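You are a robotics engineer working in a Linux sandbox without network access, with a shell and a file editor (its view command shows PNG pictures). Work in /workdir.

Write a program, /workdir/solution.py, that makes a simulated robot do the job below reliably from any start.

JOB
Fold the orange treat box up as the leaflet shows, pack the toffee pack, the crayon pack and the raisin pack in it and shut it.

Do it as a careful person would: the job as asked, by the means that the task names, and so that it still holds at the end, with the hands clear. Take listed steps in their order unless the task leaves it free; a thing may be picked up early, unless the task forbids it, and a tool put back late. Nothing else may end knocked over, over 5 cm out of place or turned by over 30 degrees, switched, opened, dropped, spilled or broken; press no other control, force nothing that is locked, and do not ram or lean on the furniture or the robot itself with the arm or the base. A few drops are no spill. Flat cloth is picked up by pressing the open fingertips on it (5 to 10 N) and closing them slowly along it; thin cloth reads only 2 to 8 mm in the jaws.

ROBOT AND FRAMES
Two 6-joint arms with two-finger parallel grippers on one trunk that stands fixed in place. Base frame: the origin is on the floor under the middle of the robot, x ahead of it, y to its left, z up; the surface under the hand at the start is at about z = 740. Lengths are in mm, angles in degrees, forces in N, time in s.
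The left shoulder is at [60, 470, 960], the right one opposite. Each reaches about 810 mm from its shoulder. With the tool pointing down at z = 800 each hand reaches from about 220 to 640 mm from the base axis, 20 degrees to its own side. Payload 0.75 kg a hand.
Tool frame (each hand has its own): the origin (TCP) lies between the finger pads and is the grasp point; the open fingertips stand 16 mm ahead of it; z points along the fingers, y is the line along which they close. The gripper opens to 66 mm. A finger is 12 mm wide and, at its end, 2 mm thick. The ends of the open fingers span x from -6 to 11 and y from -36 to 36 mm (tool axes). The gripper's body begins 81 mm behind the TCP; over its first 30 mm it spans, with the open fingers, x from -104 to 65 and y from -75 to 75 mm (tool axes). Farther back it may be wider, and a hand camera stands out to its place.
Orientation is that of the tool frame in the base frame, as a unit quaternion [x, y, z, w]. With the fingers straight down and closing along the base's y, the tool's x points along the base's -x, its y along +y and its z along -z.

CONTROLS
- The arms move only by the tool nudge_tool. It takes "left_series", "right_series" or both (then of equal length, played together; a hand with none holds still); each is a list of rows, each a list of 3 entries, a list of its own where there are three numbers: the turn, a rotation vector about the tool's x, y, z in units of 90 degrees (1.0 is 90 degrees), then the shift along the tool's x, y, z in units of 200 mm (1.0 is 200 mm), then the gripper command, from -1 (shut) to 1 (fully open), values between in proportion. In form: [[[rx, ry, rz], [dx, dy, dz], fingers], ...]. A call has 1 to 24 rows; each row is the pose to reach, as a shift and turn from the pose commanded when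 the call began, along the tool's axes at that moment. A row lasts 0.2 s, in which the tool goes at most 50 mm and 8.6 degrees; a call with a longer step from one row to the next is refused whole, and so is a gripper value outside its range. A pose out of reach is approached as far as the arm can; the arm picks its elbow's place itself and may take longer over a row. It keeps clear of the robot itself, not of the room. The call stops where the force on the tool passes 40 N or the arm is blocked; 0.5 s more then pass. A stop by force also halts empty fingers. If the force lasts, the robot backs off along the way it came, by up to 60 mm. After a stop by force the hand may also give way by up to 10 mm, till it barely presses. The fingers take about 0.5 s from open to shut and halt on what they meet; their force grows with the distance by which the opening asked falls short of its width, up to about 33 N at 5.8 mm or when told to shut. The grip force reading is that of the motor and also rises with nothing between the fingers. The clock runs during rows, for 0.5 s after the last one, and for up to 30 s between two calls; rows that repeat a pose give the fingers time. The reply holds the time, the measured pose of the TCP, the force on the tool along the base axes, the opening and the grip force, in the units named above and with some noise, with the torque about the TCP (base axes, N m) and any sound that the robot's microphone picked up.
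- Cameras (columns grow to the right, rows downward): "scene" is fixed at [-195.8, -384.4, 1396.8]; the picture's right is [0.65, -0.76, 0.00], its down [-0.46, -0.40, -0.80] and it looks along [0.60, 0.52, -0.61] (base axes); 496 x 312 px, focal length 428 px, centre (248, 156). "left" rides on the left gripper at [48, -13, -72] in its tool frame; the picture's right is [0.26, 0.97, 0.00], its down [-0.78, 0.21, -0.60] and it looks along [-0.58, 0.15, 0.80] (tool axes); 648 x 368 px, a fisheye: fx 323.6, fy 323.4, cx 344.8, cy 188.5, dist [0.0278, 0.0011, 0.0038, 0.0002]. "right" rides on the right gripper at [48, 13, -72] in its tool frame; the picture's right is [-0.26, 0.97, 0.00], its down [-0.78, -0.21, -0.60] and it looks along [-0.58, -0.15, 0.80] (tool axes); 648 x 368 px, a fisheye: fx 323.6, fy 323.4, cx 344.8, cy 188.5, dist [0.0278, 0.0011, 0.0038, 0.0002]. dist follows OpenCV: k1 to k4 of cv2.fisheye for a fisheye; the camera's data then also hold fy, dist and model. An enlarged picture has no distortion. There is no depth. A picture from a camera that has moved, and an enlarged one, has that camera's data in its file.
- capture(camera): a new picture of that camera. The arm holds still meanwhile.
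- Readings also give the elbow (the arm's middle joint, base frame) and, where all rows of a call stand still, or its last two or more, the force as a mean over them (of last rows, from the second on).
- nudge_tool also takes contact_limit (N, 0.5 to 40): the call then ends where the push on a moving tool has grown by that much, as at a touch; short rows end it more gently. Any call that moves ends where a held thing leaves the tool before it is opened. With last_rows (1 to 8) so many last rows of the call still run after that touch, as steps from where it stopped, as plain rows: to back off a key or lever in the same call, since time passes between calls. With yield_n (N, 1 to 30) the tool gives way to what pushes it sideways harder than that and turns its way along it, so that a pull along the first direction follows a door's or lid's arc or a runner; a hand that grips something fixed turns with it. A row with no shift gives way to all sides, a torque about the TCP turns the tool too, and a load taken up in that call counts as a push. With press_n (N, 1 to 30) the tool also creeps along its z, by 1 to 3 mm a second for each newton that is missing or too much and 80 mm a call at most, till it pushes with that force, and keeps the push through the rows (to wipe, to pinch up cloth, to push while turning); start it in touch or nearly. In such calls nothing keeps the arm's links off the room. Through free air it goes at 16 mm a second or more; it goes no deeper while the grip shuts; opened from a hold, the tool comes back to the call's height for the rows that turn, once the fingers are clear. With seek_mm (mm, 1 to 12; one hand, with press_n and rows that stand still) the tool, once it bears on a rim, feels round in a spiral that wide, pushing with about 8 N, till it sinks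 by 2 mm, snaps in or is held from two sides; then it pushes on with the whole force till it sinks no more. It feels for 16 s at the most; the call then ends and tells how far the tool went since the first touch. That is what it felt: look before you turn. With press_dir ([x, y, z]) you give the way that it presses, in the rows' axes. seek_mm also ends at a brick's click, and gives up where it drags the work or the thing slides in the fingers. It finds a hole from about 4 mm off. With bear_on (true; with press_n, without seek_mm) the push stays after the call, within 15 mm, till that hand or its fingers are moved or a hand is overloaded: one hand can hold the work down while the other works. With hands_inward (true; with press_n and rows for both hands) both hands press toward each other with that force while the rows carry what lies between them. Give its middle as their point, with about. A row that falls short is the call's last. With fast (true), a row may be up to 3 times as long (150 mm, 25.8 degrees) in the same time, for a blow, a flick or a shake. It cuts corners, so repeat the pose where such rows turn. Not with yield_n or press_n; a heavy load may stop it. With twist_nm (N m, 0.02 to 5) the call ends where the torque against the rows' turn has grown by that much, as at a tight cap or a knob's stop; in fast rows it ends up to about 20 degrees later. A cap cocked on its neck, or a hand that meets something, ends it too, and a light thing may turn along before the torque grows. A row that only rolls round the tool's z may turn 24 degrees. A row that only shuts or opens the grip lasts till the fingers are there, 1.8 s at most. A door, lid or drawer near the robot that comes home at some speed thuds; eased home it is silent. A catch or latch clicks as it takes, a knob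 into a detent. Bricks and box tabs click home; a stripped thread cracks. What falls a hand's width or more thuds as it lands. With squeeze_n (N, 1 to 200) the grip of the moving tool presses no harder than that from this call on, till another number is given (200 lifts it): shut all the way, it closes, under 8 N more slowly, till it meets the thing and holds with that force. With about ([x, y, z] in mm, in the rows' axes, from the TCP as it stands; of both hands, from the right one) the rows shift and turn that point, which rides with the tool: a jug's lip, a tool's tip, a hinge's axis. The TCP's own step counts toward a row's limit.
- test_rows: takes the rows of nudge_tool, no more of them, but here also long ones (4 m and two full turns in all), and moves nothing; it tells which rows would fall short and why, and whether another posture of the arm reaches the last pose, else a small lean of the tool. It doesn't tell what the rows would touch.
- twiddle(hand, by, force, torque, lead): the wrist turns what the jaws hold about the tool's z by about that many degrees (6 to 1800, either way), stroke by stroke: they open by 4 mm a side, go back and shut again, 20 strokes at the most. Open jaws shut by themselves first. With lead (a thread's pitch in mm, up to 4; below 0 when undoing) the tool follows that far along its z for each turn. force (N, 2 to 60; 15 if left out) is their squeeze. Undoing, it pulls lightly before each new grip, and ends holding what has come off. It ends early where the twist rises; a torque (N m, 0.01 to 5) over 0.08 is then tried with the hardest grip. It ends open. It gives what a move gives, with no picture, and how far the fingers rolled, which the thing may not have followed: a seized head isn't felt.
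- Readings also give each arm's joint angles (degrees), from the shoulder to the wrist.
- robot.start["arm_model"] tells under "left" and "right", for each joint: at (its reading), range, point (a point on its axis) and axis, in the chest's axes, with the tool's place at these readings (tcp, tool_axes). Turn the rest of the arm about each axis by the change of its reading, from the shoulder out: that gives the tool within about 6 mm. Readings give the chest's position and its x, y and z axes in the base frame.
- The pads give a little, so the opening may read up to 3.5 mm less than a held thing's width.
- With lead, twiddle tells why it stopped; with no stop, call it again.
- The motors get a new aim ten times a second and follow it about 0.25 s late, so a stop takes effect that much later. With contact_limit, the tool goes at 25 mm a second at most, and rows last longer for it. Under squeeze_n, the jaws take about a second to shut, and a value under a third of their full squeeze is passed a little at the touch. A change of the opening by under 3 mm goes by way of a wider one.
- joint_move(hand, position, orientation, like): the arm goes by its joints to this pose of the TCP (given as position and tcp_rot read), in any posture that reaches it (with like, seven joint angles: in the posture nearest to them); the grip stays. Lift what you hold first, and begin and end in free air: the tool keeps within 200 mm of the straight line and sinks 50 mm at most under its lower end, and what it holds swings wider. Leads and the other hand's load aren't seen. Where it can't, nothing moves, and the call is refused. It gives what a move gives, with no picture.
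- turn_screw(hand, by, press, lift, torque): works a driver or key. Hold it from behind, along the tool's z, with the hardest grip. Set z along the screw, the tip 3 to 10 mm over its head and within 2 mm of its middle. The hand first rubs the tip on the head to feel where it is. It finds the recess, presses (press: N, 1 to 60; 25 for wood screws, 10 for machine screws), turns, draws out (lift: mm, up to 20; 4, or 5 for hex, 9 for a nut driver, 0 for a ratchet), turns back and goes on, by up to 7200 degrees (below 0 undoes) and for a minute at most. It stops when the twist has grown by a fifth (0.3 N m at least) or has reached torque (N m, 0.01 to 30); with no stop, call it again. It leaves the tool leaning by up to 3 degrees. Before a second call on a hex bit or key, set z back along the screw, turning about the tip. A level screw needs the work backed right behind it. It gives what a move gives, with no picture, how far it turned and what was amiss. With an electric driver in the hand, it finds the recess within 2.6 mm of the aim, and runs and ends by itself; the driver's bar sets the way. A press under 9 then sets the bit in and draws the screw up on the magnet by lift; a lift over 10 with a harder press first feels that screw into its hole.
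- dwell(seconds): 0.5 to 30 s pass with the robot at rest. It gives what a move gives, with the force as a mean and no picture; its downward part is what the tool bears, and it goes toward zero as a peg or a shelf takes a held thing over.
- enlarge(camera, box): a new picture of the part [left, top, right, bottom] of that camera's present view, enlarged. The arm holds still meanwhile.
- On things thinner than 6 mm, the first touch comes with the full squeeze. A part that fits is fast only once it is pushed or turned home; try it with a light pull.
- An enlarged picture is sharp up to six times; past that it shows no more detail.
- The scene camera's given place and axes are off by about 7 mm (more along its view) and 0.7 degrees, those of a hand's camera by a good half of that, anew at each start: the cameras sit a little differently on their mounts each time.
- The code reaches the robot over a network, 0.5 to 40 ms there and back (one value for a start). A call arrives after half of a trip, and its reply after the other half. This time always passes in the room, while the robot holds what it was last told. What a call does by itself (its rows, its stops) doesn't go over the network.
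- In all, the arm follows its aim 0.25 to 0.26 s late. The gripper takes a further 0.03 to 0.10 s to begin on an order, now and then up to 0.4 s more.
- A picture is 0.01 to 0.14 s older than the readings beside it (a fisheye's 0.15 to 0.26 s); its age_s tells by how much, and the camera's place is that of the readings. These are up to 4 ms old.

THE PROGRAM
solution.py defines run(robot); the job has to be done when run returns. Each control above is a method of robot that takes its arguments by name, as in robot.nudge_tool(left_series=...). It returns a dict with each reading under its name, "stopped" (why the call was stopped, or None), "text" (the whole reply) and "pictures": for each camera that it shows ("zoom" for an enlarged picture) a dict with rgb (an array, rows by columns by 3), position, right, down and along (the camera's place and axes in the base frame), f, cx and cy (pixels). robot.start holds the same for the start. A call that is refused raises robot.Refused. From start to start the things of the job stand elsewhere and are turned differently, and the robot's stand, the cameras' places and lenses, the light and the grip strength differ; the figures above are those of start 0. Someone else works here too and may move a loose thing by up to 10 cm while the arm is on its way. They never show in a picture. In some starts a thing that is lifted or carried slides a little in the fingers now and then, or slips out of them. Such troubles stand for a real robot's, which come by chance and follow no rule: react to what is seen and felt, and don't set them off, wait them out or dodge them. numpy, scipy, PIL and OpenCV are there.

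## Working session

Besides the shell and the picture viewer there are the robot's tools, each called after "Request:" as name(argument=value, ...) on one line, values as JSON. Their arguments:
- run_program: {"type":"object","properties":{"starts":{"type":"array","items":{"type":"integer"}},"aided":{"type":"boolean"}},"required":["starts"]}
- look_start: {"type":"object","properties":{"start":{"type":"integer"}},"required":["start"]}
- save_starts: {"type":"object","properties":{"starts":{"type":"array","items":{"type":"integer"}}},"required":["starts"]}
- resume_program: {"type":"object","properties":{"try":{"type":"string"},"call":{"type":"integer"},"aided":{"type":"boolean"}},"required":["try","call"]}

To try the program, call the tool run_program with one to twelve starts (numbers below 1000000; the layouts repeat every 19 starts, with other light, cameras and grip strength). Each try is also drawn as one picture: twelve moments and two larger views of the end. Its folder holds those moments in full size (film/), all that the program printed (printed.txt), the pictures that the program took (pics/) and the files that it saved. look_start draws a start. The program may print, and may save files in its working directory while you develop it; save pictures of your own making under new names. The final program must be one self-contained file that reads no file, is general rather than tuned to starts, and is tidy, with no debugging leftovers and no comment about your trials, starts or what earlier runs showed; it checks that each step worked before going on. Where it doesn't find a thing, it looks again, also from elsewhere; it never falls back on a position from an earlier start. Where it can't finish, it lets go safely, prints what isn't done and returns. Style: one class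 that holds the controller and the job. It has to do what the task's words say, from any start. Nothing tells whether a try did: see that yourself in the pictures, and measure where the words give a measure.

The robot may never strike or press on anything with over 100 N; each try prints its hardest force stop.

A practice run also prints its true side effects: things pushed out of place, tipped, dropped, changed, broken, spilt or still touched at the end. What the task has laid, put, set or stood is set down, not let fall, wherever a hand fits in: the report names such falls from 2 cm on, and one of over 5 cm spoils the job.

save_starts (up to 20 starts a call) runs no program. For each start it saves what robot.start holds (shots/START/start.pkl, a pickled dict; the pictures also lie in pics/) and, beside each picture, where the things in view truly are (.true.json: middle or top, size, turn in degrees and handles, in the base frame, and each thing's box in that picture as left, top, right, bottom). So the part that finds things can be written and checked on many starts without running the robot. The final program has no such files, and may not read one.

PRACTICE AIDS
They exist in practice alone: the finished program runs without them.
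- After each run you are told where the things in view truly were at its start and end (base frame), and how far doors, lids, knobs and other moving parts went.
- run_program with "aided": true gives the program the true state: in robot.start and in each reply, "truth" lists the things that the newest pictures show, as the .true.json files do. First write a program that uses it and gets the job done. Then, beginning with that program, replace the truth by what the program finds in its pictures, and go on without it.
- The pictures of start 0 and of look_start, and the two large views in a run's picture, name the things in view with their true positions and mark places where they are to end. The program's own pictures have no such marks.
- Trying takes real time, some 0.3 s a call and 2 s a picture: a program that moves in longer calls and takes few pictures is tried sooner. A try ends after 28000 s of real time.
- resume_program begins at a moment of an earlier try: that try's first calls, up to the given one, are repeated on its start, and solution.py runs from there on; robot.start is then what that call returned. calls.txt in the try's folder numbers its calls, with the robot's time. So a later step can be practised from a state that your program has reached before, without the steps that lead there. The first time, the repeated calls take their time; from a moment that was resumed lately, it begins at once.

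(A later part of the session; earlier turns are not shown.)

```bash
        return f
_cal,_pack=calibrate_arms,locate_pack
def calibrate_arms(arms,sightings,mounts,blank):
    r=_cal(arms,sightings,mounts,blank); print('  cal',r[0],'miss',r[2],'good',[f.good for _,_,f in sightings])
    for h in HANDS: print('   ',h,r[1][h],'fingers',mounts[h].values[:3],mounts[h].good)
    return r
def locate_pack(view,name,floor=TABLE):
    f=_pack(view,name,floor)
    if f: print('  pack',name,f.values,'g%d %.2f h%d'%(f.good,f.share,f.size[2]))
    return f
def resume(robot,state,first=None):
    c=Dev(robot,state); first=first or os.path.basename(state)[:-4]; all_steps=c.steps()
    k=[st.__name__ for _,st in all_steps].index(first); Dev.steps=lambda s:all_steps[k:]; c.do_job()
E
cat > ex/full.py <<'E'
def run(robot):
    Dev(robot).do_job()
E
cat > mock.py <<'E'
import sys,pickle,json,os,copy,numpy as np,cv2
from types import SimpleNamespace
from scipy.spatial.transform import Rotation as Rot
GAP=float(os.environ.get('GAP',12))
os.makedirs('/tmp/m',exist_ok=True); os.chdir('/tmp/m')
G={}; exec(compile(open('/workdir/solution.py').read(),'/workdir/solution.py','exec'),G); g=SimpleNamespace(**G)
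G['deflection']=lambda *a:np.zeros(6)
COL={'crayon':(55,100,170),'toffee':(220,190,60),'raisin':(200,50,35)}
class Mock:
    class Refused(Exception): pass
    def __init__(s,n):
        s.start=pickle.load(open(f'/workdir/shots/{n}/start.pkl','rb')); T={}
        for c in ['scene','left','right']:
            for t in json.load(open(f'/workdir/shots/{n}/pics/000_{c}.true.json'))['things']: T[t['name']]=t
        s.t=0; s.calls=0; s.pics=0; b=T['orange treat box']; s.blank=[*b['centre'][:2],b['yaw']+90]
        s.packs={k:[*T[k+' pack']['centre'][:2],T[k+' pack']['yaw']+90] for k in COL}
        s.arms={h:g.make_arm(s.start,h) for h in g.HANDS}; s.q={h:a.rest.copy() for h,a in s.arms.items()}; s.c=copy.deepcopy(s.q); s.w={h:66 for h in s.q}
        s.qlog=[]; s.off={h:np.zeros(6) for h in s.q}; s.flat=True
    def sync(s,dev):
        s.flat=False; s.packs={k:p.values for k,p in dev.packs.items()}
        for h,a in dev.arms.items(): s.q[h]=a.read.copy(); s.c[h]=a.sent.copy(); s.arms[h].offset=a.offset; s.arms[h].mount=a.mount
    def nudge_tool(s,**kw):
        H=[h for h in s.q if kw.get(h+'_series') is not None]; base={h:g.forward(s.arms[h],s.c[h])[:2] for h in H}; d=s.dev
        n=len(kw[H[0]+'_series']); assert 1<=n<=24; gaps=[]; low=room=bx=999; q5=9; free=d.where.startswith('travel')
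        box=d.to_base(g.box_points(d.angles))
        for k in range(n):
            for h in H:
                r,dd,gr=kw[h+'_series'][k]; a=s.arms[h]; p0,r0=base[h]; assert -1<=gr<=1
                s.c[h]=g.inverse(a,p0+r0@np.array(dd)*200,r0@g.rot(np.array(r)*np.pi/2),s.c[h]); s.w[h]=(gr+1)*33
                s.q[h]=np.clip(s.q[h],s.c[h]+g.JOINT_LAG[1],s.c[h]+g.JOINT_LAG[0]); s.qlog.append((h,s.q[h].copy())); q5=min(q5,s.q[h][4])
            S={h:g.arm_shape(s.arms[h],s.q[h],s.w[h]) for h in s.q}
            for h in H:
                low=min(low,(g.block_points(g.HAND_BLOCKS)@S[h].frame.T+S[h].place)[:,2].min()-740); room=min(room,g.room_left(S[h]))
                if free: bx=min(bx,g.gap_to_hand(S[h],box))
            gaps.append(g.arm_gap(*S.values()))
        o=''
        if min(gaps)<GAP: o+=' GAP %d'%min(gaps)
        if low<-6 or room<12: o+=' ROOM table %.0f room %.0f'%(low,room)
        if bx<8: o+=' BOX %.0f'%bx
        if q5<.12: o+=' q5 %.0f'%np.degrees(q5)
        if o: print('   #',s.calls+1,d.where,o)
        s.t+=n*.2+.5; s.calls+=1
        if free: s.tt=getattr(s,'tt',0)+n*.2+.5
        return s.reply()
    def reply(s):
        d=s.dev; o=dict(stopped=None,text='heard: click' if 'roll_side' in d.where else 't: 0',t=round(s.t,1))
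        for h,q in s.q.items():
            p,r=g.forward(s.arms[h],q)[:2]; w=s.w[h]
            if h=='right' and w<1 and 'pack' in d.where+'pack'*bool(d.carried):
                k=d.carried or min(s.packs,key=lambda k:np.linalg.norm(p[:2]-s.packs[k][:2])); w=g.PACKS[k].size[0]-1
                if d.carried: t=p+r@g.TIP; s.packs[k]=[t[0],t[1],np.degrees(np.arctan2(-r[0,1],r[1,1]))]
            o[h+'_position']=p; o[h+'_tcp_rot']=Rot.from_matrix(r).as_quat(); o[h+'_joint angles']=np.insert(np.degrees(q),2,0); o[h+'_wrist_force']=[0,0,0]; o[h+'_grip_width']=w; o[h+'_gripper_force']=0
        return o
    def dwell(s,seconds): s.t+=seconds; return s.reply()
    def capture(s,camera):
        s.pics+=1; s.calls+=1; d=s.dev; a=s.arms[camera]; p=dict(s.start['pictures'][camera]); v=g.make_view(p,*g.camera_pose(a,s.q[camera]+a.offset,a.mount))
        im=np.full((368,648,3),(60,40,30),np.uint8)
        def paint(F,c,hull=False):
            L=g.pixel_loops(v,F)
            if hull: L=[cv2.convexHull(l.astype(np.float32))[:,0] for l in L]
            m=g.covered((368*2,648*2),[l*2+.5 for l in L]); m=cv2.erode(cv2.morphologyEx(m,cv2.MORPH_CLOSE,np.ones((7,7))),np.ones((2,2)))
            m=cv2.resize(m.astype(np.float32),(648,368),interpolation=cv2.INTER_AREA)[...,None]; im[:]=im*(1-m)+m*np.array(c)
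        paint([g.sampled(np.array([[x,y,740.],[x+100,y,740],[x+100,y+100,740],[x,y+100,740]]),10) for x in range(215,800,100) for y in range(-220,500,100)],(190,195,200))
        if any('drag_to' in l for l in [open('log.txt').read()]) or d.angles['left back ear']: s.flat=False
        paint(g.placed(g.box_faces(d.angles),*(s.blank if s.flat else d.box_pose())),(215,100,35))
        for k,q in s.packs.items():
            w,l,h=g.PACKS[k].size
            if k in d.packed: q=[*d.to_base((4,g.PACKS[k].place,0))[:2],0]
            if k!=d.carried and (k not in d.packed or d.angles['lid']<20): paint(g.placed(g.block_faces((l,w,h)),*q),COL[k])
        o=g.OTHER[camera]; S=g.arm_shape(s.arms[o],s.q[o],s.w[o])
        F=[g.block_points(b[None])@S.frame.T+S.place for b in S.blocks]+[c+g.block_points(np.array([[[-30.]*3,[30.]*3]])) for c in S.forearm]
        F=[f for f in F if ((f-v.place)@v.axes[:,2]).min()>10]
        if F: paint(F,(25,22,22),True)
        S=g.arm_shape(a,s.q[camera],66); e=g.FINGER[0]+(g.FINGER[1]-g.FINGER[0])*3.6; F=[]
        for sd in (1,-1):
            r=[np.array([[x0,sd*(y0+s.w[camera]/2-33),z],[x1,sd*(y0+s.w[camera]/2-33),z],[x1,sd*(y1+s.w[camera]/2-33),z],[x0,sd*(y1+s.w[camera]/2-33),z]]) for z,x0,x1,y0,y1 in (g.FINGER[0],e)]
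            F+=[g.sampled(np.array([r[0][k-1],r[0][k],r[1][k],r[1][k-1]]),3)@S.frame.T+S.place for k in range(4)]
        paint(F,(25,22,22)); p['rgb']=im; cv2.imwrite('m%03d.png'%s.calls,im[...,::-1])
        return dict(text='taken',stopped=None,pictures={camera:p})
if __name__=='__main__':
    os.system('rm -f /tmp/m/*'); m=Mock(int(sys.argv[1]) if len(sys.argv)>1 else 5)
    G['run'](m)
    print('mock ok t=%.0f travel=%.0f calls=%d pics=%d'%(m.t,m.tt,m.calls,m.pics))
    for h in m.q:
        Q=np.degrees([q for k,q in m.qlog if k==h])
        if len(Q): print(h,Q.min(0).round(),Q.max(0).round())
E
cat > b <<'E'
#!/bin/bash
cd /workdir; if [ -z "$1" ]; then cat src/*.py > solution.py; else cat src/[a-y]*.py dev.py $1 > solution.py; fi; python3 -m py_compile solution.py
E
./b ex/full.py && time python3 mock.py 5 2>&1 | cut -c1-200 | head -120
```

```text
MARK calibrate call 0 t 0.0
   # 12 travel:822<calibrate  ROOM table 117 room 11
  cal [399.3  89.1   2.1] miss [0.3 0.2 0.2 0.4 0.7 0.4 0.3 0.3 0.3 0.3 0.3 0.1 0.4 0.4] good [236, 193, 263, 307, 113, 158, 253, 156, 281, 289, 246, 206, 247, 202]
    left [-0.1 -0.   0.   0.   0.  -0.   0.  -0.1 -0.1  0.   0.  -0. ] fingers [ 0.1 -0.1  0.1] 273
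    right [-0.  -0.   0.  -0.  -0.  -0.1  0.1  0.  -0.   0.   0.   0.1] fingers [0. 0. 0.] 276
MARK lay_out call 35 t 69.7
  pack crayon [ 540.9 -110.    -3. ] g213 0.99 h17
  pack raisin [ 519.7 -186.    -0.4] g118 1.00 h18
  pack toffee [ 337.4 -168.1   -8.9] g128 0.98 h18
  look 40 g233 1.00 at[399.2 89.3 2.1] z-0.1 sd[0.2 0.5 0.1]
  look 48 g228 1.00 at[368.2 110.2 0.1] z-0.1 sd[0.2 0.5 0.1]
MARK raise_walls call 48 t 87.7
  look 68 g233 1.00 at[368.5 110.3 0.1] z-0.1 sd[0.3 0.4 0.1] lbe=20~2 lfe=18~4
  look 73 g207 1.00 at[368.8 110.4 0.2] z-0.1 sd[0.3 0.4 0.1]
   # 76 crank_wall:1083<raise_walls  ROOM table 28 room 4
   # 77 crank_wall:1084<raise_walls  ROOM table 27 room 7
  look 89 g166 0.99 at[369.1 110.5 0.3] z0.1 sd[0.4 0.6 0.2] B=78~1 lbe=26~2
   # 90 crank_wall:1083<raise_walls  ROOM table 26 room 4
   # 91 crank_wall:1084<raise_walls  ROOM table 26 room 8
  look 104 g169 0.99 at[369.3 110.5 0.4] z-0.1 sd[0.4 0.6 0.1] F=78~1 lfe=25~2
MARK fold_ears call 104 t 216.3
   # 106 fold_ear:1125<fold_ears  ROOM table 38 room 12
  look 122 g181 1.00 at[369.6 110.4 0.4] z-0.1 sd[0.3 0.5 0.1] B=76~1 lbe=81~25 lfe=79~24
  look 132 g150 1.00 at[369.8 110.4 0.5] z0.0 sd[0.7 0.6 0.2]
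  look 147 g176 1.00 at[370.1 110.5 0.5] z0.1 sd[0.4 0.5 0.1] B=76~1 rbe=80~25 rfe=79~24
MARK fold_sides call 147 t 321.7
  look 153 g153 0.99 at[370.6 110.6 0.5] z0.1 sd[0.5 0.4 0.3] B=85~1
   ! 163 heard: click
   ! 164 heard: click
   ! 165 heard: click
   ! 166 heard: click
   ! 167 heard: click
   ! 168 heard: click
   ! 169 heard: click
  look 173 g250 0.99 at[371.1 110.8 0.6] z-0.2 sd[0.3 0.2 0.1]
   ! 183 heard: click
   ! 184 heard: click
   ! 185 heard: click
   ! 186 heard: click
   ! 187 heard: click
   ! 188 heard: click
   ! 189 heard: click
   ! 190 heard: click
   ! 191 heard: click
   ! 192 heard: click
  look 199 g177 1.00 at[360.3 30.1 0.1] z-0.0 sd[0.5 0.5 0.3] F=84~1 B=84~1
MARK fill call 199 t 420.4
  look 202 g156 0.99 at[360.7 29.8 0.2] z0.0 sd[0.6 0.6 0.4]
  pack crayon [ 538.4 -109.7   -4. ] g127 0.96 h17
  pack toffee [ 336.4 -166.2   -9.3] g128 1.00 h18
  pack crayon [ 540.7 -109.9   -3. ] g210 1.00 h17
  pack raisin [ 519.7 -186.    -0.5] g116 0.98 h18
  pack toffee [ 337.4 -168.2   -9. ] g130 0.97 h18
   # 203 travel:822<take_pack  BOX -5
  pack crayon [ 540.6 -110.1   -2.8] g171 0.99 h17
Setback while packing: the crayon pack is out of the hand's reach.
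  look 211 g177 1.00 at[361. 29.8 0.3] z-0.0 sd[0.6 0.5 0.3] rfe=71~7
  look 214 g142 0.99 at[361.4 29.7 0.3] z-0.1 sd[0.6 0.6 0.4]
  pack crayon [ 538.5 -109.5   -4.5] g124 0.91 h17
  pack toffee [ 336.4 -166.2   -9.3] g127 0.98 h18
  pack crayon [ 540.8 -110.    -3.1] g211 0.99 h17
  pack raisin [ 519.6 -186.    -0.3] g120 1.00 h18
  pack toffee [ 337.4 -168.1   -8.9] g130 0.98 h18
Setback while packing: the crayon pack is out of the hand's reach.
  look 220 g188 0.99 at[361.6 29.8 0.4] z-0.0 sd[0.5 0.5 0.3] rbe=68~5
  look 223 g131 0.98 at[361.9 29.7 0.5] z0.0 sd[0.6 0.6 0.5]
  pack crayon [ 538.4 -109.5   -4.1] g132 0.97 h17
  pack toffee [ 336.4 -166.2   -9.2] g126 0.98 h18
  pack crayon [ 540.9 -110.    -3.1] g211 0.99 h17
  pack raisin [ 519.7 -186.1   -0.3] g116 1.00 h18
  pack toffee [ 337.4 -168.1   -8.9] g130 0.97 h18
Setback while packing: the crayon pack is out of the hand's reach.
  look 229 g199 0.99 at[362.2 29.9 0.5] z-0.0 sd[0.5 0.5 0.3]
  look 232 g130 0.99 at[362.5 29.9 0.5] z0.0 sd[0.6 0.6 0.4]
  pack crayon [ 538.2 -109.3   -4.5] g129 0.95 h17
  pack toffee [ 336.5 -166.2   -9.2] g127 0.98 h18
  pack crayon [ 540.9 -110.    -3. ] g213 0.99 h17
  pack raisin [ 519.7 -186.1   -0.3] g116 1.00 h18
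  pack toffee [ 337.4 -168.1   -8.9] g130 0.97 h18
Setback while packing: the crayon pack is out of the hand's reach.
Not done: packing, folding the wings, folding the tuck flap, shutting the lid.
mock ok t=476 travel=250 calls=234 pics=39
left [  10.   -3.   44.  -92.   17. -108.] [ 70.  59. 143. 146. 109. 146.]
right [ 21.   5.  45. -53.  27. -95.] [ 76.  56. 114.  70.  98. 121.]
real	0m19.317s
user	0m19.152s
sys	0m0.318s
```

```bash
cd /workdir; wc -l src/*.py dev.py mock.py; cat src/a_head.py src/b_box.py
```

```text
  175 src/a_head.py
   64 src/b_box.py
  259 src/c_see.py
  126 src/d_poses.py
  251 src/m_ctrl.py
   94 src/n_look.py
  597 src/p_job.py
    4 src/z_run.py
   82 dev.py
   86 mock.py
 1738 total
"""Folds the roll-end treat box, packs three small packs into it and shuts it."""
import re
from functools import lru_cache
from types import SimpleNamespace

import cv2
import numpy as np
from scipy import ndimage
from scipy.optimize import least_squares
from scipy.spatial.distance import cdist
from scipy.spatial.transform import Rotation

HANDS = ("left", "right")
SIDE = {"left": 1, "right": -1}
OTHER = {"left": "right", "right": "left"}
TABLE = 740.0
TIP = np.array([3.5, 0.0, 16.0])
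FULL = 66.0
JOINTS = [0, 1, 3, 4, 5, 6]
JOINT_LOW = np.radians([-170, -100, 10, -172, -100, -173])
JOINT_HIGH = np.radians([170, 68, 174, 172, 122, 173])
# How far each joint trails its command after turning backward (row 0) and forward (row 1).
JOINT_LAG = np.radians([[0.16, 1.4, 0.6, 0.1, 0.25, 0.15], [-0.15, -0.6, -0.35, -0.25, -0.25, -0.1]])
LAG_SPREAD = np.radians([0.2, 0.7, 0.5, 0.4, 0.3, 0.2])
JOINT_STIFFNESS = np.array([40.0, 230.0, 190.0, 9.0, 33.0, 9.0])
SOFT_JOINTS = np.array([1.0, 0.0, 0.0, 1.0, 1.0, 1.0])
# The hand behind its fingers, as (lowest corner, highest corner) in tool axes.
HAND_BLOCKS = np.array([
    [[-20, -75, -100], [22, 75, -73]], [[-40, -25, -135], [12, 25, -98]], [[-113, -22, -138], [-38, 22, -92]],
    [[20, -24, -92], [63, 24, -68]], [[-42, -42, -225], [42, 42, -135]]], float)
# An open finger near its end, as two cross sections (z, x from, x to, y from, y to) in tool axes.
FINGER = np.array([[16, -1.7, 8.2, 33, 35.2], [-4, -10.1, 11.7, 35.5, 45.4]])
X, Y, UP = np.eye(3)


class Setback(Exception):
    """A step of the job did not work out."""


def unit(v):
    v = np.asarray(v, float)
    return v / np.linalg.norm(v, axis=-1, keepdims=True)


def rot(v):
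    """Rotation matrix of a rotation vector in radians."""
    angle = np.sqrt(v[0] ** 2 + v[1] ** 2 + v[2] ** 2)
    if angle < 1e-12:
        return np.eye(3)
    x, y, z = np.asarray(v) / angle
    k = np.array([[0, -z, y], [z, 0, -x], [-y, x, 0]])
    return np.eye(3) + np.sin(angle) * k + (1 - np.cos(angle)) * k @ k


def rotvec(matrix):
    return Rotation.from_matrix(matrix).as_rotvec()


def turn(axis, degrees):
    return rot(unit(axis) * np.radians(degrees))


def heading(degrees):
    return np.array([np.cos(np.radians(degrees)), np.sin(np.radians(degrees)), 0.0])


def attitude(facing, lean=0.0, toward=0.0):
    """Tool axes: fingers down, hand camera facing that way, then fingers leant toward a heading."""
    down = np.diag([-1.0, 1.0, -1.0])
    return turn(heading(toward - 90), lean) @ turn(UP, facing) @ down


def make_arm(start, hand):
    model, chest = start["arm_model"][hand], np.array(start["chest position"])
    rest = np.radians(model["at"])[JOINTS]
    picture, tool = start["pictures"][hand], Rotation.from_quat(start[hand + "_tcp_rot"]).as_matrix()
    lens_axes = tool.T @ np.array([picture["right"], picture["down"], picture["along"]]).T
    return SimpleNamespace(
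        rest=rest, points=np.array(model["point"])[JOINTS] + chest, axes=unit(np.array(model["axis"])[JOINTS]),
        tcp=np.array(model["tcp"]) + chest, frame=Rotation.from_matrix(np.array(model["tool_axes"]).T).as_matrix(),
        lens=tool.T @ (np.array(picture["position"]) - start[hand + "_position"]),
        lens_axes=Rotation.from_matrix(lens_axes).as_matrix(),
        offset=np.zeros(6), mount=np.zeros(6), lag=JOINT_LAG.copy(),
        sent=rest.copy(), goal=rest.copy(), read=rest.copy(), width=FULL, push=np.zeros(3),
        lead=np.zeros(6), extra=np.zeros(6))


def forward(arm, q):
    """Pose of the TCP at joint angles q, with the joints' points and axes."""
    frame, shift, points, axes = np.eye(3), np.zeros(3), [], []
    for axis, point, angle in zip(arm.axes, arm.points, q - arm.rest):
        points.append(frame @ point + shift)
        axes.append(frame @ axis)
        step = rot(axis * angle)
        shift = shift + frame @ (point - step @ point)
        frame = frame @ step
    return frame @ arm.tcp + shift, frame @ arm.frame, np.array(points), np.array(axes)


def inverse(arm, place, frame, q):
    """Joint angles near q for a pose of the TCP, or None."""
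    q = q.copy()
    for _ in range(40):
        p, r, points, axes = forward(arm, q)
        miss = np.r_[place - p, rotvec(frame @ r.T)]
        if np.abs(miss[:3]).max() < 0.01 and np.abs(miss[3:]).max() < 1e-4:
            return q
        step = np.linalg.lstsq(np.vstack([np.cross(axes, p - points).T, axes.T]), miss, rcond=None)[0]
        q += step * min(1.0, 0.3 / np.abs(step).max())
    return None


def camera_pose(arm, q, mount):
    """Place and axes of a hand's camera at true joint angles q, with its mount off by (mm, degrees)."""
    place, frame = forward(arm, q)[:2]
    return place + frame @ (arm.lens + mount[:3]), frame @ rot(np.radians(mount[3:])) @ arm.lens_axes


def deflection(arm, q, force):
    """How far the joints must be commanded beyond q for the fingertips to push with a force."""
    place, frame, points, axes = forward(arm, q + arm.offset)
    return np.cross(axes, place + frame @ TIP - points) @ force / 1000 / JOINT_STIFFNESS


def hand_blocks(width):
    """The hand with its fingers at an opening, as blocks in tool axes."""
    slices = [(-5, 11, 0, 7, 4, 16), (-11, 14, 1, 13, -12, 4), (-18, 18, 2, 19, -28, -12), (-27, 28, 4, 27, -73, -28)]
    fingers = [[[x0, min(ys), z0], [x1, max(ys), z1]] for x0, x1, y0, y1, z0, z1 in slices for side in (-1, 1)
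               for ys in [(side * (width / 2 + y0), side * (width / 2 + y1))]]
    return np.r_[HAND_BLOCKS, fingers]


def block_points(blocks, spacing=14.0):
    """Points along the edges of blocks."""
    points = []
    for low, high in blocks:
        grid = np.stack(np.meshgrid(*(np.linspace(a, b, 2 + int((b - a) / spacing)) for a, b in zip(low, high))), -1)
        points.append(grid[((grid == low) | (grid == high)).sum(-1) >= 2])
    return np.concatenate(points)


@lru_cache(maxsize=None)
def hand_hull(width):
    blocks = hand_blocks(width)
    return blocks, block_points(blocks)


def gap_to_blocks(points, blocks):
    beyond = np.maximum(blocks[:, 0] - points[:, None], points[:, None] - blocks[:, 1])
    return (np.linalg.norm(beyond.clip(0), axis=-1) + beyond.max(-1).clip(None, 0)).min()


def arm_shape(arm, q, width):
    """The hand's pose, its blocks, points on them and points along the forearm, at joint readings q."""
    place, frame, joints, _ = forward(arm, q + arm.offset)
    blocks, points = hand_hull(int(round(width)))
    return SimpleNamespace(place=place, frame=frame, blocks=blocks, points=points @ frame.T + place,
                           forearm=joints[4] + np.linspace(0, 1, 12)[:, None] * (joints[2] - joints[4]))


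def gap_to_hand(shape, points):
    return gap_to_blocks((points - shape.place) @ shape.frame, shape.blocks)


def arm_gap(one, other):
    """The least distance between two hands and forearms."""
    return min(min(gap_to_hand(a, b.points), gap_to_hand(a, b.forearm) - 35) for a, b in ((one, other), (other, one)))


def room_left(shape):
    """How far a hand keeps from the robot's platform and from the rim of the working space."""
    def outside(points, margin):
        x, y, z = points.T
        return min(np.maximum(x - 160, z - 830).min(), np.maximum(np.minimum(445 - y, 660 - x), z - 885).min()) - margin
    return min(outside(shape.points, 0), outside(shape.forearm, 35))


# The box's own frame: origin under the middle of its floor, x toward the lid, y to the left, z up.
CARD = 3.0
# Each pack's size, its colour as weights of a pixel's warmth and redness, and its place across the box's floor.
PACKS = {
    "crayon": SimpleNamespace(size=(30, 70, 17), tint=(-4.5, 0.0), warm=-1, place=0),
    "toffee": SimpleNamespace(size=(36, 62, 18), tint=(6.0, -11.0), warm=1, place=42),
    "raisin": SimpleNamespace(size=(34, 50, 18), tint=(-5.2, 7.5), warm=1, place=-42)}


def both_sides(half):
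    return half + [(x, -y) for x, y in half[::-1]]


def box_panels():
    """Each panel of the flat blank: its parent, a point of its crease, the way out from there, its outline."""
    panels = {
        "floor": (None, (0, 0), (1, 0), both_sides([(-51.5, 83.2), (51.5, 83.2)])),
        "front": ("floor", (-51.5, 0), (-1, 0),
                  both_sides([(-89.5, 0.5), (-91, 5.5), (-95, 9.3), (-100, 10.7), (-100, 81.7), (-51.5, 81.7)])),
        "back": ("floor", (51.5, 0), (1, 0), both_sides([(51.5, 81.7), (100.5, 81.7)])),
        "lid": ("back", (100.5, 0), (1, 0), both_sides([(100.5, 73), (200.6, 73)])),
        "tuck": ("lid", (200.6, 0), (1, 0),
                 both_sides([(200.6, 68.2), (221, 68.2), (229, 67.5), (236, 63), (241, 56), (242.7, 46)]))}
    ear = [(98.5, 80), (96.5, 104), (81, 128.3), (57.5, 128.3), (54, 124.5), (54, 80)]
    for side, sign in zip(HANDS, (1, -1)):
        for name, parent, crease, outline in (
                ("back ear", "back", 80, ear), ("front ear", "front", 80, [(-x, y) for x, y in ear]),
                ("outer", "floor", 83.2, [(-52.7, 83.2), (-52.7, 132.2), (52.7, 132.2), (52.7, 83.2)]),
                ("top", side + " outer", 132.2, [(-52.7, 132.2), (-52.7, 134), (-48.7, 134), (-48.7, 139),
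                                                 (48.7, 139), (48.7, 134), (52.7, 134), (52.7, 132.2)]),
                ("inner", side + " top", 139, [(-48.7, 139), (-45.8, 187.5), (-9.7, 187.5), (-8, 190.5),
                                               (8, 190.5), (9.7, 187.5), (45.8, 187.5), (48.7, 139)]),
                ("wing", "lid", 72, [(102.5, 72), (104, 79), (109, 86), (118, 95), (130, 104), (145, 112.6),
                                     (179, 112.6), (194, 73.5), (194, 72)])):
            panels[side + " " + name] = (parent, (0, sign * crease), (0, sign), [(x, sign * y) for x, y in outline])
    return {name: SimpleNamespace(parent=parent, crease=np.r_[crease, CARD / 2], axis=np.cross(np.r_[out, 0.0], UP),
                                  outline=np.array(outline, float))
            for name, (parent, crease, out, outline) in panels.items()}


PANELS = box_panels()
HINGES = [name for name in PANELS if name != "floor"]
ENDS = {"back": 1, "front": -1}
TRAY = {"back": 84, "front": 84, **{name: 90 for name in HINGES if name.endswith(("ear", "outer", "top", "inner"))}}


def folded(angles):
    """For each panel, the turn and the shift that take points of the flat blank to where these folds put them."""
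    places = {None: (np.eye(3), np.zeros(3))}
    for name, panel in PANELS.items():
        frame, shift = places[panel.parent]
        step = rot(panel.axis * np.radians(angles.get(name, 0.0)))
        places[name] = frame @ step, shift + frame @ (panel.crease - step @ panel.crease)
    return places


def on_panel(angles, name, point):
    """Where a point of the flat blank is, on a panel folded by these angles."""
    frame, shift = folded(angles)[name]
    return frame @ np.asarray(point, float) + shift
```

```bash
cd /workdir; cat src/c_see.py src/d_poses.py
```

```text
def sampled(outline, spacing):
    """Points along a closed outline, its corners among them."""
    return np.concatenate([a + (b - a) * np.linspace(0, 1, 1 + int(np.linalg.norm(b - a) / spacing), endpoint=False)[:, None]
                           for a, b in zip(outline, np.roll(outline, -1, 0))])


RIMS = {name: [np.insert(sampled(panel.outline, 6.0), 2, z, axis=1) for z in (0.0, CARD)] for name, panel in PANELS.items()}


def box_faces(angles):
    """The outlines of both faces of every panel, in the box's frame."""
    places = folded(angles)
    return [rim @ places[name][0].T + places[name][1] for name, rims in RIMS.items() for rim in rims]


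def box_points(angles):
    """Points all over the box's panels, in the box's frame."""
    places = folded(angles)
    return np.concatenate([(rims[0][::2] * share + rims[0].mean(0) * (1 - share)) @ places[name][0].T + places[name][1]
                           for name, rims in RIMS.items() for share in (1.0, 0.6)])


def block_faces(size):
    """The outlines of the faces of a block of this size that stands on the origin."""
    square = np.array([[-1, -1], [1, -1], [1, 1], [-1, 1]])
    return [sampled(np.insert(square, axis, side, axis=1) * np.array(size) / 2 + UP * size[2] / 2, 4.0)
            for axis in range(3) for side in (-1, 1)]


def placed(faces, x, y, degrees, z=TABLE):
    frame = turn(UP, degrees)
    return [face @ frame.T + (x, y, z) for face in faces]


def make_view(picture, place, axes):
    """A picture with its lens, its camera's pose and what each pixel's colour says."""
    rgb = cv2.GaussianBlur(picture["rgb"].astype(np.float32), (0, 0), 0.7)
    total, bright = rgb.sum(2) + 1, rgb.max(2)
    warm, red = (rgb[..., 0] - rgb[..., 2]) / total, (rgb[..., 0] - rgb[..., 1]) / total
    pale = (np.abs(warm) < 0.1) & (bright > 0.6 * np.percentile(bright, 97))
    cloth = [np.median(v[pale]) for v in (warm, red, bright)] if pale.sum() > 200 else (0.0, 0.0, 180.0)
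    return SimpleNamespace(
        place=place, axes=axes, warm=warm - cloth[0], red=red - cloth[1], bright=bright / cloth[2], rgb=rgb,
        focal=np.array([picture["f"], picture["fy"]]), centre=np.array([picture["cx"], picture["cy"]]) - 0.5,
        bend=np.r_[picture["dist"][::-1], 1.0])


def project(view, points):
    """Columns and rows at which a hand's camera shows points of the base frame."""
    x, y, z = ((points - view.place) @ view.axes).T
    radius = np.hypot(x, y) + 1e-9
    angle = np.minimum(np.arctan2(radius, z), 1.7)
    return np.stack([x, y], -1) * (angle * np.polyval(view.bend, angle ** 2) / radius)[..., None] * view.focal + view.centre


def card_evidence(view):
    """1 where a pixel shows orange card, -1 where it shows the tablecloth, 0 where it shows something else."""
    hue = np.abs(view.red - 0.63 * view.warm) < 0.035 + 0.1 * np.abs(view.warm)
    sure = hue & (view.warm > 0.2) & (view.bright > 0.75)
    level = np.clip(np.median(view.warm[sure]), 0.25, 0.5) if sure.sum() > 200 else 0.4
    evidence = np.clip(2 * view.warm / level - 1, -1, 1)
    return evidence * (hue & (view.bright > np.interp(evidence, (0.5, 1), (0.45, 0.3))))


def covered(shape, loops):
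    """The pixels inside any of these outlines."""
    mask = np.zeros(shape, np.uint8)
    for loop in loops:
        cv2.fillPoly(mask, [np.round(loop * 16).astype(np.int32)], 1, shift=4)
    return mask


def pixel_loops(view, faces):
    return np.split(project(view, np.concatenate(faces)), np.cumsum([len(face) for face in faces[:-1]]))


def climb(sights, model, guess, spread, sizes):
    """Coarse search for the values at which a model covers most of its colour and least of the cloth."""
    small = [(view, cv2.resize(evidence, None, fx=0.5, fy=0.5, interpolation=cv2.INTER_AREA)) for view, evidence in sights]

    def score(values):
        faces = model(values)
        return sum(evidence[covered(evidence.shape, [loop / 2 - 0.25 for loop in pixel_loops(view, faces)]) > 0].sum()
                   for view, evidence in small) - 8 * np.sum(((values - guess) / spread) ** 2)

    values = np.array(guess, float)
    best = score(values)
    for size in sizes:
        for _ in range(8):
            before = best
            for step in np.r_[np.diag(spread * size), -np.diag(spread * size)]:
                tried = score(values + step)
                if tried > best:
                    values, best = values + step, tried
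            if best == before:
                break
    return values


def match_outline(evidence, loops, reach):
    """Pairs the points of a drawn shape's silhouette with the nearest edges of the picture across them."""
    mask = cv2.morphologyEx(covered(evidence.shape, loops), cv2.MORPH_CLOSE, np.ones((5, 5), np.uint8))
    points = np.concatenate(loops)
    along = np.concatenate([np.roll(loop, -1, 0) - np.roll(loop, 1, 0) for loop in loops])
    normals = unit(along[:, ::-1] * (1, -1) + 1e-9)

    def read(image, places, beyond):
        return ndimage.map_coordinates(image, np.moveaxis(places[..., ::-1], -1, 0), order=1, cval=beyond)

    ahead, behind = (read(mask.astype(np.float32), points + side * 1.8 * normals, 1.0) < 0.5 for side in (1, -1))
    chosen = np.flatnonzero(ahead != behind)
    normals = normals[chosen] * np.where(ahead[chosen], 1, -1)[:, None]
    steps = np.arange(-reach - 2.5, reach + 3.1, 0.5)
    lines = read(evidence, points[chosen, None] + normals[:, None] * steps[:, None], 0.0)
    inner, before, after, outer = lines[:, :-11], lines[:, 5:-6], lines[:, 6:-5], lines[:, 11:]
    offsets = np.where((inner > 0.3) & (before > 0) & (after <= 0) & (outer < -0.3),
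                       steps[5:-6] + 0.5 * before / np.maximum(before - after, 1e-6), np.inf)
    offsets = offsets[np.arange(len(chosen)), np.abs(offsets).argmin(1)] if len(chosen) else np.zeros(0)
    found = np.isfinite(offsets)
    plain = np.abs(lines[:, [len(steps) // 2 - 6, len(steps) // 2 + 6]]).min(1) > 0.3
    targets = points[chosen[found]] + normals[found] * offsets[found, None]
    return chosen[found], normals[found], targets, int((plain | found).sum())


def fit_outline(evidences, draw, guess, spread, start, reaches):
    """Fits values so that the silhouettes that draw(values) gives lie on the edges in the pictures."""
    values, prior = np.array(start, float), np.diag(1 / spread ** 2)
    for reach in reaches:
        matches = [match_outline(evidence, loops, reach) for evidence, loops in zip(evidences, draw(values))]

        def misses(tried):
            return np.concatenate([((np.concatenate(loops)[chosen] - targets) * normals).sum(1)
                                   for loops, (chosen, normals, targets, _) in zip(draw(tried), matches)])

        miss = misses(values)
        slopes = np.array([misses(values + step) - miss for step in np.eye(len(values)) * 0.05]).T / 0.05
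        change = np.zeros(len(values))
        for _ in range(5):
            weights = 0.25 / (1 + ((miss + slopes @ change) / (reach / 3)) ** 2) ** 2
            knowledge = slopes.T @ (slopes * weights[:, None]) + prior
            change = -np.linalg.solve(knowledge, slopes.T @ (weights * miss) + prior @ (values - guess))
        values = values + change
    good = int((np.abs(miss + slopes @ change) < 2).sum())
    return SimpleNamespace(values=values, doubt=np.linalg.inv(knowledge), good=good,
                           share=good / max(1, sum(match[3] for match in matches)))


def moved_view(view, change):
    """The view from a camera shifted (mm) and turned (degrees) in the base frame."""
    return SimpleNamespace(**{**vars(view), "place": view.place + change[:3],
                              "axes": rot(np.radians(change[3:])) @ view.axes})


def locate_camera(view, blank):
    """The camera's pose in the frame of the flat blank, from a rough pose (x, y, turn) of the blank."""
    evidence, flat = card_evidence(view), box_faces({})
    blank = climb([(view, evidence)], lambda values: placed(flat, *values), blank, np.array([60.0, 60.0, 24.0]),
                  (0.5, 0.25, 0.12, 0.05))
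    faces = placed(flat, *blank)
    fit = fit_outline([evidence], lambda change: [pixel_loops(moved_view(view, change), faces)], np.zeros(6),
                      np.array([30.0, 30.0, 20.0, 5.0, 5.0, 5.0]), np.zeros(6), (30, 24, 18, 12, 8, 5, 3, 3))
    seen, back = moved_view(view, fit.values), turn(UP, -blank[2])
    both = np.kron(np.eye(2), back)
    fit.place, fit.axes = back @ (seen.place - (*blank[:2], TABLE)), back @ seen.axes
    fit.doubt, fit.blank = both @ fit.doubt @ both.T, blank
    return fit


def finger_faces(side):
    """The outlines of the four faces of an open finger's end, in tool axes."""
    rings = [np.array([[x0, side * y0, z], [x1, side * y0, z], [x1, side * y1, z], [x0, side * y1, z]])
             for z, x0, x1, y0, y1 in FINGER]
    return [sampled(np.array([rings[0][k - 1], rings[0][k], rings[1][k], rings[1][k - 1]]), 0.8) for k in range(4)]


def locate_mount(arm, views):
    """How a camera sits off its mount, from where its pictures show the hand's own dark fingertips."""
    evidence = np.clip((0.62 - np.sort([view.bright for view in views], 0)[-2]) / 0.3, -1, 1)
    view = SimpleNamespace(**{**vars(views[0]), "place": arm.lens, "axes": arm.lens_axes})
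    faces = finger_faces(1) + finger_faces(-1)
    return fit_outline([evidence], lambda change: [pixel_loops(moved_view(view, change), faces)], np.zeros(6),
                       np.array([4.0, 4.0, 4.0, 0.3, 0.3, 0.3]), np.zeros(6), (36, 24, 16, 10, 6, 3))


def calibrate_arms(arms, sightings, mounts, blank):
    """Fits both arms' joint offsets and camera mounts and the blank's pose to the cameras' poses over the blank."""
    def whitener(doubt):
        return np.linalg.cholesky(np.linalg.inv(doubt)).T

    seen = [(hand, q, fit, whitener(fit.doubt / 3 + np.diag([1, 1, 1, 0.06, 0.06, 0.06]))) for hand, q, fit in sightings]
    held = {hand: whitener(fit.doubt + np.diag([0.1, 0.1, 0.1, 0, 0, 0])) for hand, fit in mounts.items()}

    def misses(values):
        own, back = dict(zip(HANDS, values[3:].reshape(2, 12))), turn(UP, -values[2])
        rows = []
        for hand, q, fit, weight in seen:
            place, axes = camera_pose(arms[hand], q + np.radians(own[hand][:6]), own[hand][6:])
            rows.append(weight @ np.r_[back @ (place - (*values[:2], TABLE)) - fit.place,
                                       np.degrees(rotvec(back @ axes @ fit.axes.T))])
        for hand in HANDS:
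            rows += [own[hand][:6] / (3, 1.5, 1.5, 4, 2, 3), held[hand] @ (own[hand][6:] - mounts[hand].values)]
        return np.concatenate(rows)

    first = least_squares(misses, np.r_[blank, np.zeros(24)], max_nfev=8)
    best = least_squares(misses, first.x, loss="soft_l1", f_scale=2.0, max_nfev=12)
    return best.x[:3], dict(zip(HANDS, best.x[3:].reshape(2, 12))), np.abs(best.fun[:6 * len(seen)]).reshape(-1, 6).max(1)


def pack_tint(view, name):
    """How strongly each pixel has a pack's colour: about 1 on the pack, 0 or less on cloth and card."""
    return (view.warm * PACKS[name].tint[0] + view.red * PACKS[name].tint[1]) * (view.warm * PACKS[name].warm > 0)


def ray_to_level(view, pixel, z):
    """The point at a height that a pixel shows."""
    flat = (pixel - view.centre) / view.focal
    angle = radius = np.linalg.norm(flat) + 1e-9
    for _ in range(5):
        angle = radius / np.polyval(view.bend, angle ** 2)
    way = view.axes @ np.r_[flat / radius * np.sin(angle), np.cos(angle)]
    return view.place + way * (z - view.place[2]) / min(way[2], -1e-3)


def locate_pack(view, name, floor=TABLE):
    """Where a pack lies and how it is turned, or None where the picture does not show it."""
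    tint = pack_tint(view, name)
    mask = ((tint > 0.4) & (view.bright > 0.3)).astype(np.uint8)
    mask = cv2.morphologyEx(cv2.morphologyEx(mask, cv2.MORPH_OPEN, np.ones((3, 3))), cv2.MORPH_CLOSE, np.ones((9, 9)))
    count, labels, stats, middles = cv2.connectedComponentsWithStats(mask)
    blobs = []
    for label in range(1, count):
        spot = ray_to_level(view, middles[label], floor + 14)
        area = stats[label, cv2.CC_STAT_AREA] * (np.linalg.norm(spot - view.place) / view.focal[0]) ** 2
        if 300 < area < 6000 and 190 < spot[0] < 630 and -260 < spot[1] < 300:
            blobs.append((area, label, spot))
    if not blobs:
        return None
    _, label, spot = max(blobs, key=lambda blob: blob[0])
    evidence = np.clip(2.4 * tint / np.median(tint[labels == label]) - 1, -1, 1)
    evidence *= view.bright > np.where(evidence > 0, 0.2, 0.42)
    filled = np.maximum(evidence, 2.0 * covered(mask.shape, [cv2.convexHull(np.argwhere(labels == label)[:, ::-1])[:, 0]]) - 1)
    filled = np.where(cv2.erode((filled > 0.99).astype(np.uint8), np.ones((5, 5))) > 0, 1.0, evidence).astype(np.float32)
    wide, long, high = PACKS[name].size
    fits = []
    for size in ((long, wide, high), (long, high, wide)):
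        faces = block_faces(size)
        for yaw in (-60, 0, 60):
            def model(values):
                return placed(faces, *values, floor)
            spread = np.array([30.0, 30.0, 90.0])
            rough = climb([(view, filled)], model, np.r_[spot[:2], yaw], spread, (0.2, 0.07))
            fit = fit_outline([filled], lambda values: [pixel_loops(view, model(values))], rough, spread, rough, (8, 4, 3))
            fit.size, fit.place, fit.yaw = size, np.r_[fit.values[:2], floor + size[2] / 2], (fit.values[2] + 90) % 180 - 90
            fits.append(fit)
            if fit.share > 0.85 and fit.good > 40 and size[2] == high:
                return fit
    best = max(fits, key=lambda fit: fit.share * fit.good * (1.3 if fit.size[2] == high else 1.0))
    return best if best.good > 15 else None


# Where the hands wait, and where on the table the box stands for each part of the job, within both arms' reach.
PARKED = {"left": np.array([340.0, 310.0, 950.0]), "right": np.array([340.0, -230.0, 950.0])}
FOLDING_SPOT, PACKING_SPOT, RIGHT_WING_SPOT, CLOSING_SPOT = (368, 110), (360, 30), (368, -25), (382, 75)
# Poses (fingertips, facing, lean, toward) from which each hand's camera is calibrated on the flat blank.
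SURVEY = {
    "left": [((370, 191, 898), 164, 43, 12), ((391, 151, 855), -55, 50, -73), ((303, 253, 893), -41, 46, -126),
             ((300, 150, 900), 0, 0, 0), ((490, 246, 855), 47, 42, -151), ((359, 80, 835), 24, 49, 46),
             ((504, 226, 863), 155, 38, -62)],
    "right": [((292, 36, 876), -37, 30, -9), ((323, 107, 909), -36, 38, 87), ((300, -20, 880), 20, 20, 40),
              ((348, -45, 867), 88, 43, 1), ((340, -32, 845), 103, 34, -53), ((334, -118, 857), 62, 50, 114),
              ((493, -56, 864), 108, 48, 111)]}
# Poses from which the right hand looks for the packs.
SEARCH = [((300, -100, 960), 0, 10, 180), ((400, -90, 960), 0, 0, 0), ((330, 10, 960), 0, 10, 45),
          ((330, -190, 940), 0, 0, 0), ((430, 60, 960), 20, 20, 70)]
# Poses in the box's frame from which a hand looks at the box.
LOOKS = {
    "left": {"top": ((-60, 60, 150), 0, 0, 0), "ears": ((-60, 120, 140), 0, 0, 0), "side": ((15, 130, 190), -90, 12, -90),
             "front": ((-70, 40, 190), 0, 10, 0)},
    "right": {"top": ((-60, -70, 150), 0, 15, 45), "side": ((15, -130, 190), 90, 15, 90),
              "front": ((-70, -20, 190), 0, 15, 20)}}
WATCH = (0, 170, 190), attitude(-90, 20, -90), FULL
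EAR_ATTITUDES = {("left", "back"): (178, 44, -56), ("left", "front"): (167, 41, -104),
                 ("right", "back"): (-21, 28, 32), ("right", "front"): (-38, 24, 94)}
PACKING_LEAN = 28


def sin_cos(degrees):
    return np.sin(np.radians(degrees)), np.cos(np.radians(degrees))


def swung(out, normal, degrees):
    """The way out from a crease and the inward normal of a flap that is folded up from a panel."""
    sin, cos = sin_cos(degrees)
    return out * cos + normal * sin, normal * cos - out * sin


def stand_off(normal, frame):
    """How far the middle of the shut fingertips stays from the middle of a card that they touch."""
    return CARD / 2 + 5.5 * abs(normal @ frame[:, 0]) + 2 * abs(normal @ frame[:, 1])


def pinch_pose(x, z, tilt, span, width):
    """One fingertip on a wall beside its left ear, the other farther out and raised by the tilt."""
    return np.array([x, 68, z]) + turn(X, tilt) @ Y * span / 2, attitude(0, tilt, 90), width


def crank_pose(end, angle):
    """The fingers on the left ear of the back (end 1) or front wall (end -1), rolled along with the wall."""
    out, normal = swung(end * X, UP, angle)
    lean = np.interp(angle, (0, 60, 120, 170), (45, 38, 38, 45))
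    fingers = attitude(0, lean, np.interp(angle, (60, 140), (-90, -90 if end > 0 else -104)))[:, 2]
    along, closing = swung(Y, normal, np.degrees(np.arctan(fingers @ normal / (fingers @ Y))))
    frame = np.c_[np.cross(closing, fingers), closing, fingers]
    frame = frame * (-1, -1, 1) if frame[:, 0] @ out < 0 else frame
    return np.array([end * 51.5, 80, CARD / 2]) + 25 * out + 29 * along + 12 * fingers, frame


def ear_point(end, side, wall, angle, frame, gap=0.0):
    """The shut fingertips behind an ear that is folded by this angle."""
    out, normal = swung(end * X, UP, wall)
    along, inward = swung(side * Y, normal, angle)
    point = np.array([end * 51.5, side * 80, CARD / 2]) + 11 * out + 33 * along - inward * (stand_off(inward, frame) + gap)
    return np.maximum(point, (-np.inf, -np.inf, 16))


def roll_pose(side, y, z, width=0.0, tilt=10.0):
    """The inner fingertip at this place across a side flap, the other one outside it."""
    lean = np.interp(tilt, (10, 18), (30, 0))
    frame = turn(X, -side * tilt) @ attitude(0, lean, 0)
    point = np.array([0, side * y, z + 5.2 * sin_cos(lean)[0]])
    return point + frame[:, 1] * np.sign(frame[1, 1]) * side * width / 2, frame, width


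def flap_edge_pose(side, angle, past, below, width=0.0, tilt=18.0):
    """The inner fingertip against the end of a side flap that is raised by this angle."""
    sin, cos = sin_cos(angle)
    return roll_pose(side, 85.2 + 107 * cos - past, CARD / 2 + 107 * sin - below, width, tilt)


def lid_axes(slope, back):
    """The lid's crease, the way out along it and its inward normal, with the lid this far forward of upright."""
    return np.array([51.5, 0, CARD / 2]) + 49 * swung(X, UP, back)[0], *swung(UP, -X, slope)


def wing_pose(side, angle, slope, back):
    """The fingers on a lid wing from above, rolled along with it."""
    crease, out, normal = lid_axes(slope, back)
    along = swung(side * Y, normal, angle)[0]
    fingers, across = swung(-out, -along, np.interp(angle, (0, 50, 110, 150), (15, 15, 28, 25)))
    return crease + side * 72 * Y + 62 * out + 29 * along, np.c_[-across, np.cross(across, fingers), fingers]


def tuck_pose(angle, slope, back, slant=8.0):
    """The fingers on the tuck flap from its left end, rolled along with it."""
    crease, out, normal = lid_axes(slope, back)
    along = swung(out, normal, angle)[0]
    fingers, across = swung(-Y, -along, slant)
    return crease + 100 * out + 55 * Y + 22 * along, np.c_[-across, np.cross(across, fingers), fingers]


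def tuck_touch(slope, angle, back, gap=0.0):
    """The shut fingertips on the outside of the tuck flap."""
    frame = attitude(90, np.interp(slope + angle, (80, 100), (24, 36)), 0)
    crease, out, normal = lid_axes(slope, back)
    along, inward = swung(out, normal, angle)
    return crease - 15 * Y + 100 * out + 22 * along - inward * (stand_off(inward, frame) + gap), frame, 0.0


def tuck_straddle(slope, angle, shift, width=None, reach=27.0):
    """The lower fingertip on the outside of the tuck flap; without a width, the upper one is on the lid."""
    lean = np.clip(np.interp(slope + angle, (100, 160), (36, 48)) + max(slope - 58, 0) / 4, 30, 52)
    closing = swung(X, UP, lean)[0]
    crease, out, normal = lid_axes(slope, 92)
    along, inward = swung(out, normal, angle)
    point = 100 * out + reach * along - inward * CARD / 2
    width = -(point @ normal + CARD / 2) / (closing @ normal) if width is None else width
    return crease + (shift, -12, 0) + point + closing * width / 2, attitude(90, lean, 0), width


def lid_touch(slope, shift, gap):
    """The shut fingertips on the outside of the lid."""
    frame = attitude(0, 8, -90)
    crease, out, normal = lid_axes(slope, 84)
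    return crease + (shift, 38, 0) + 52 * out - normal * (stand_off(normal, frame) + gap), frame, 0.0
```

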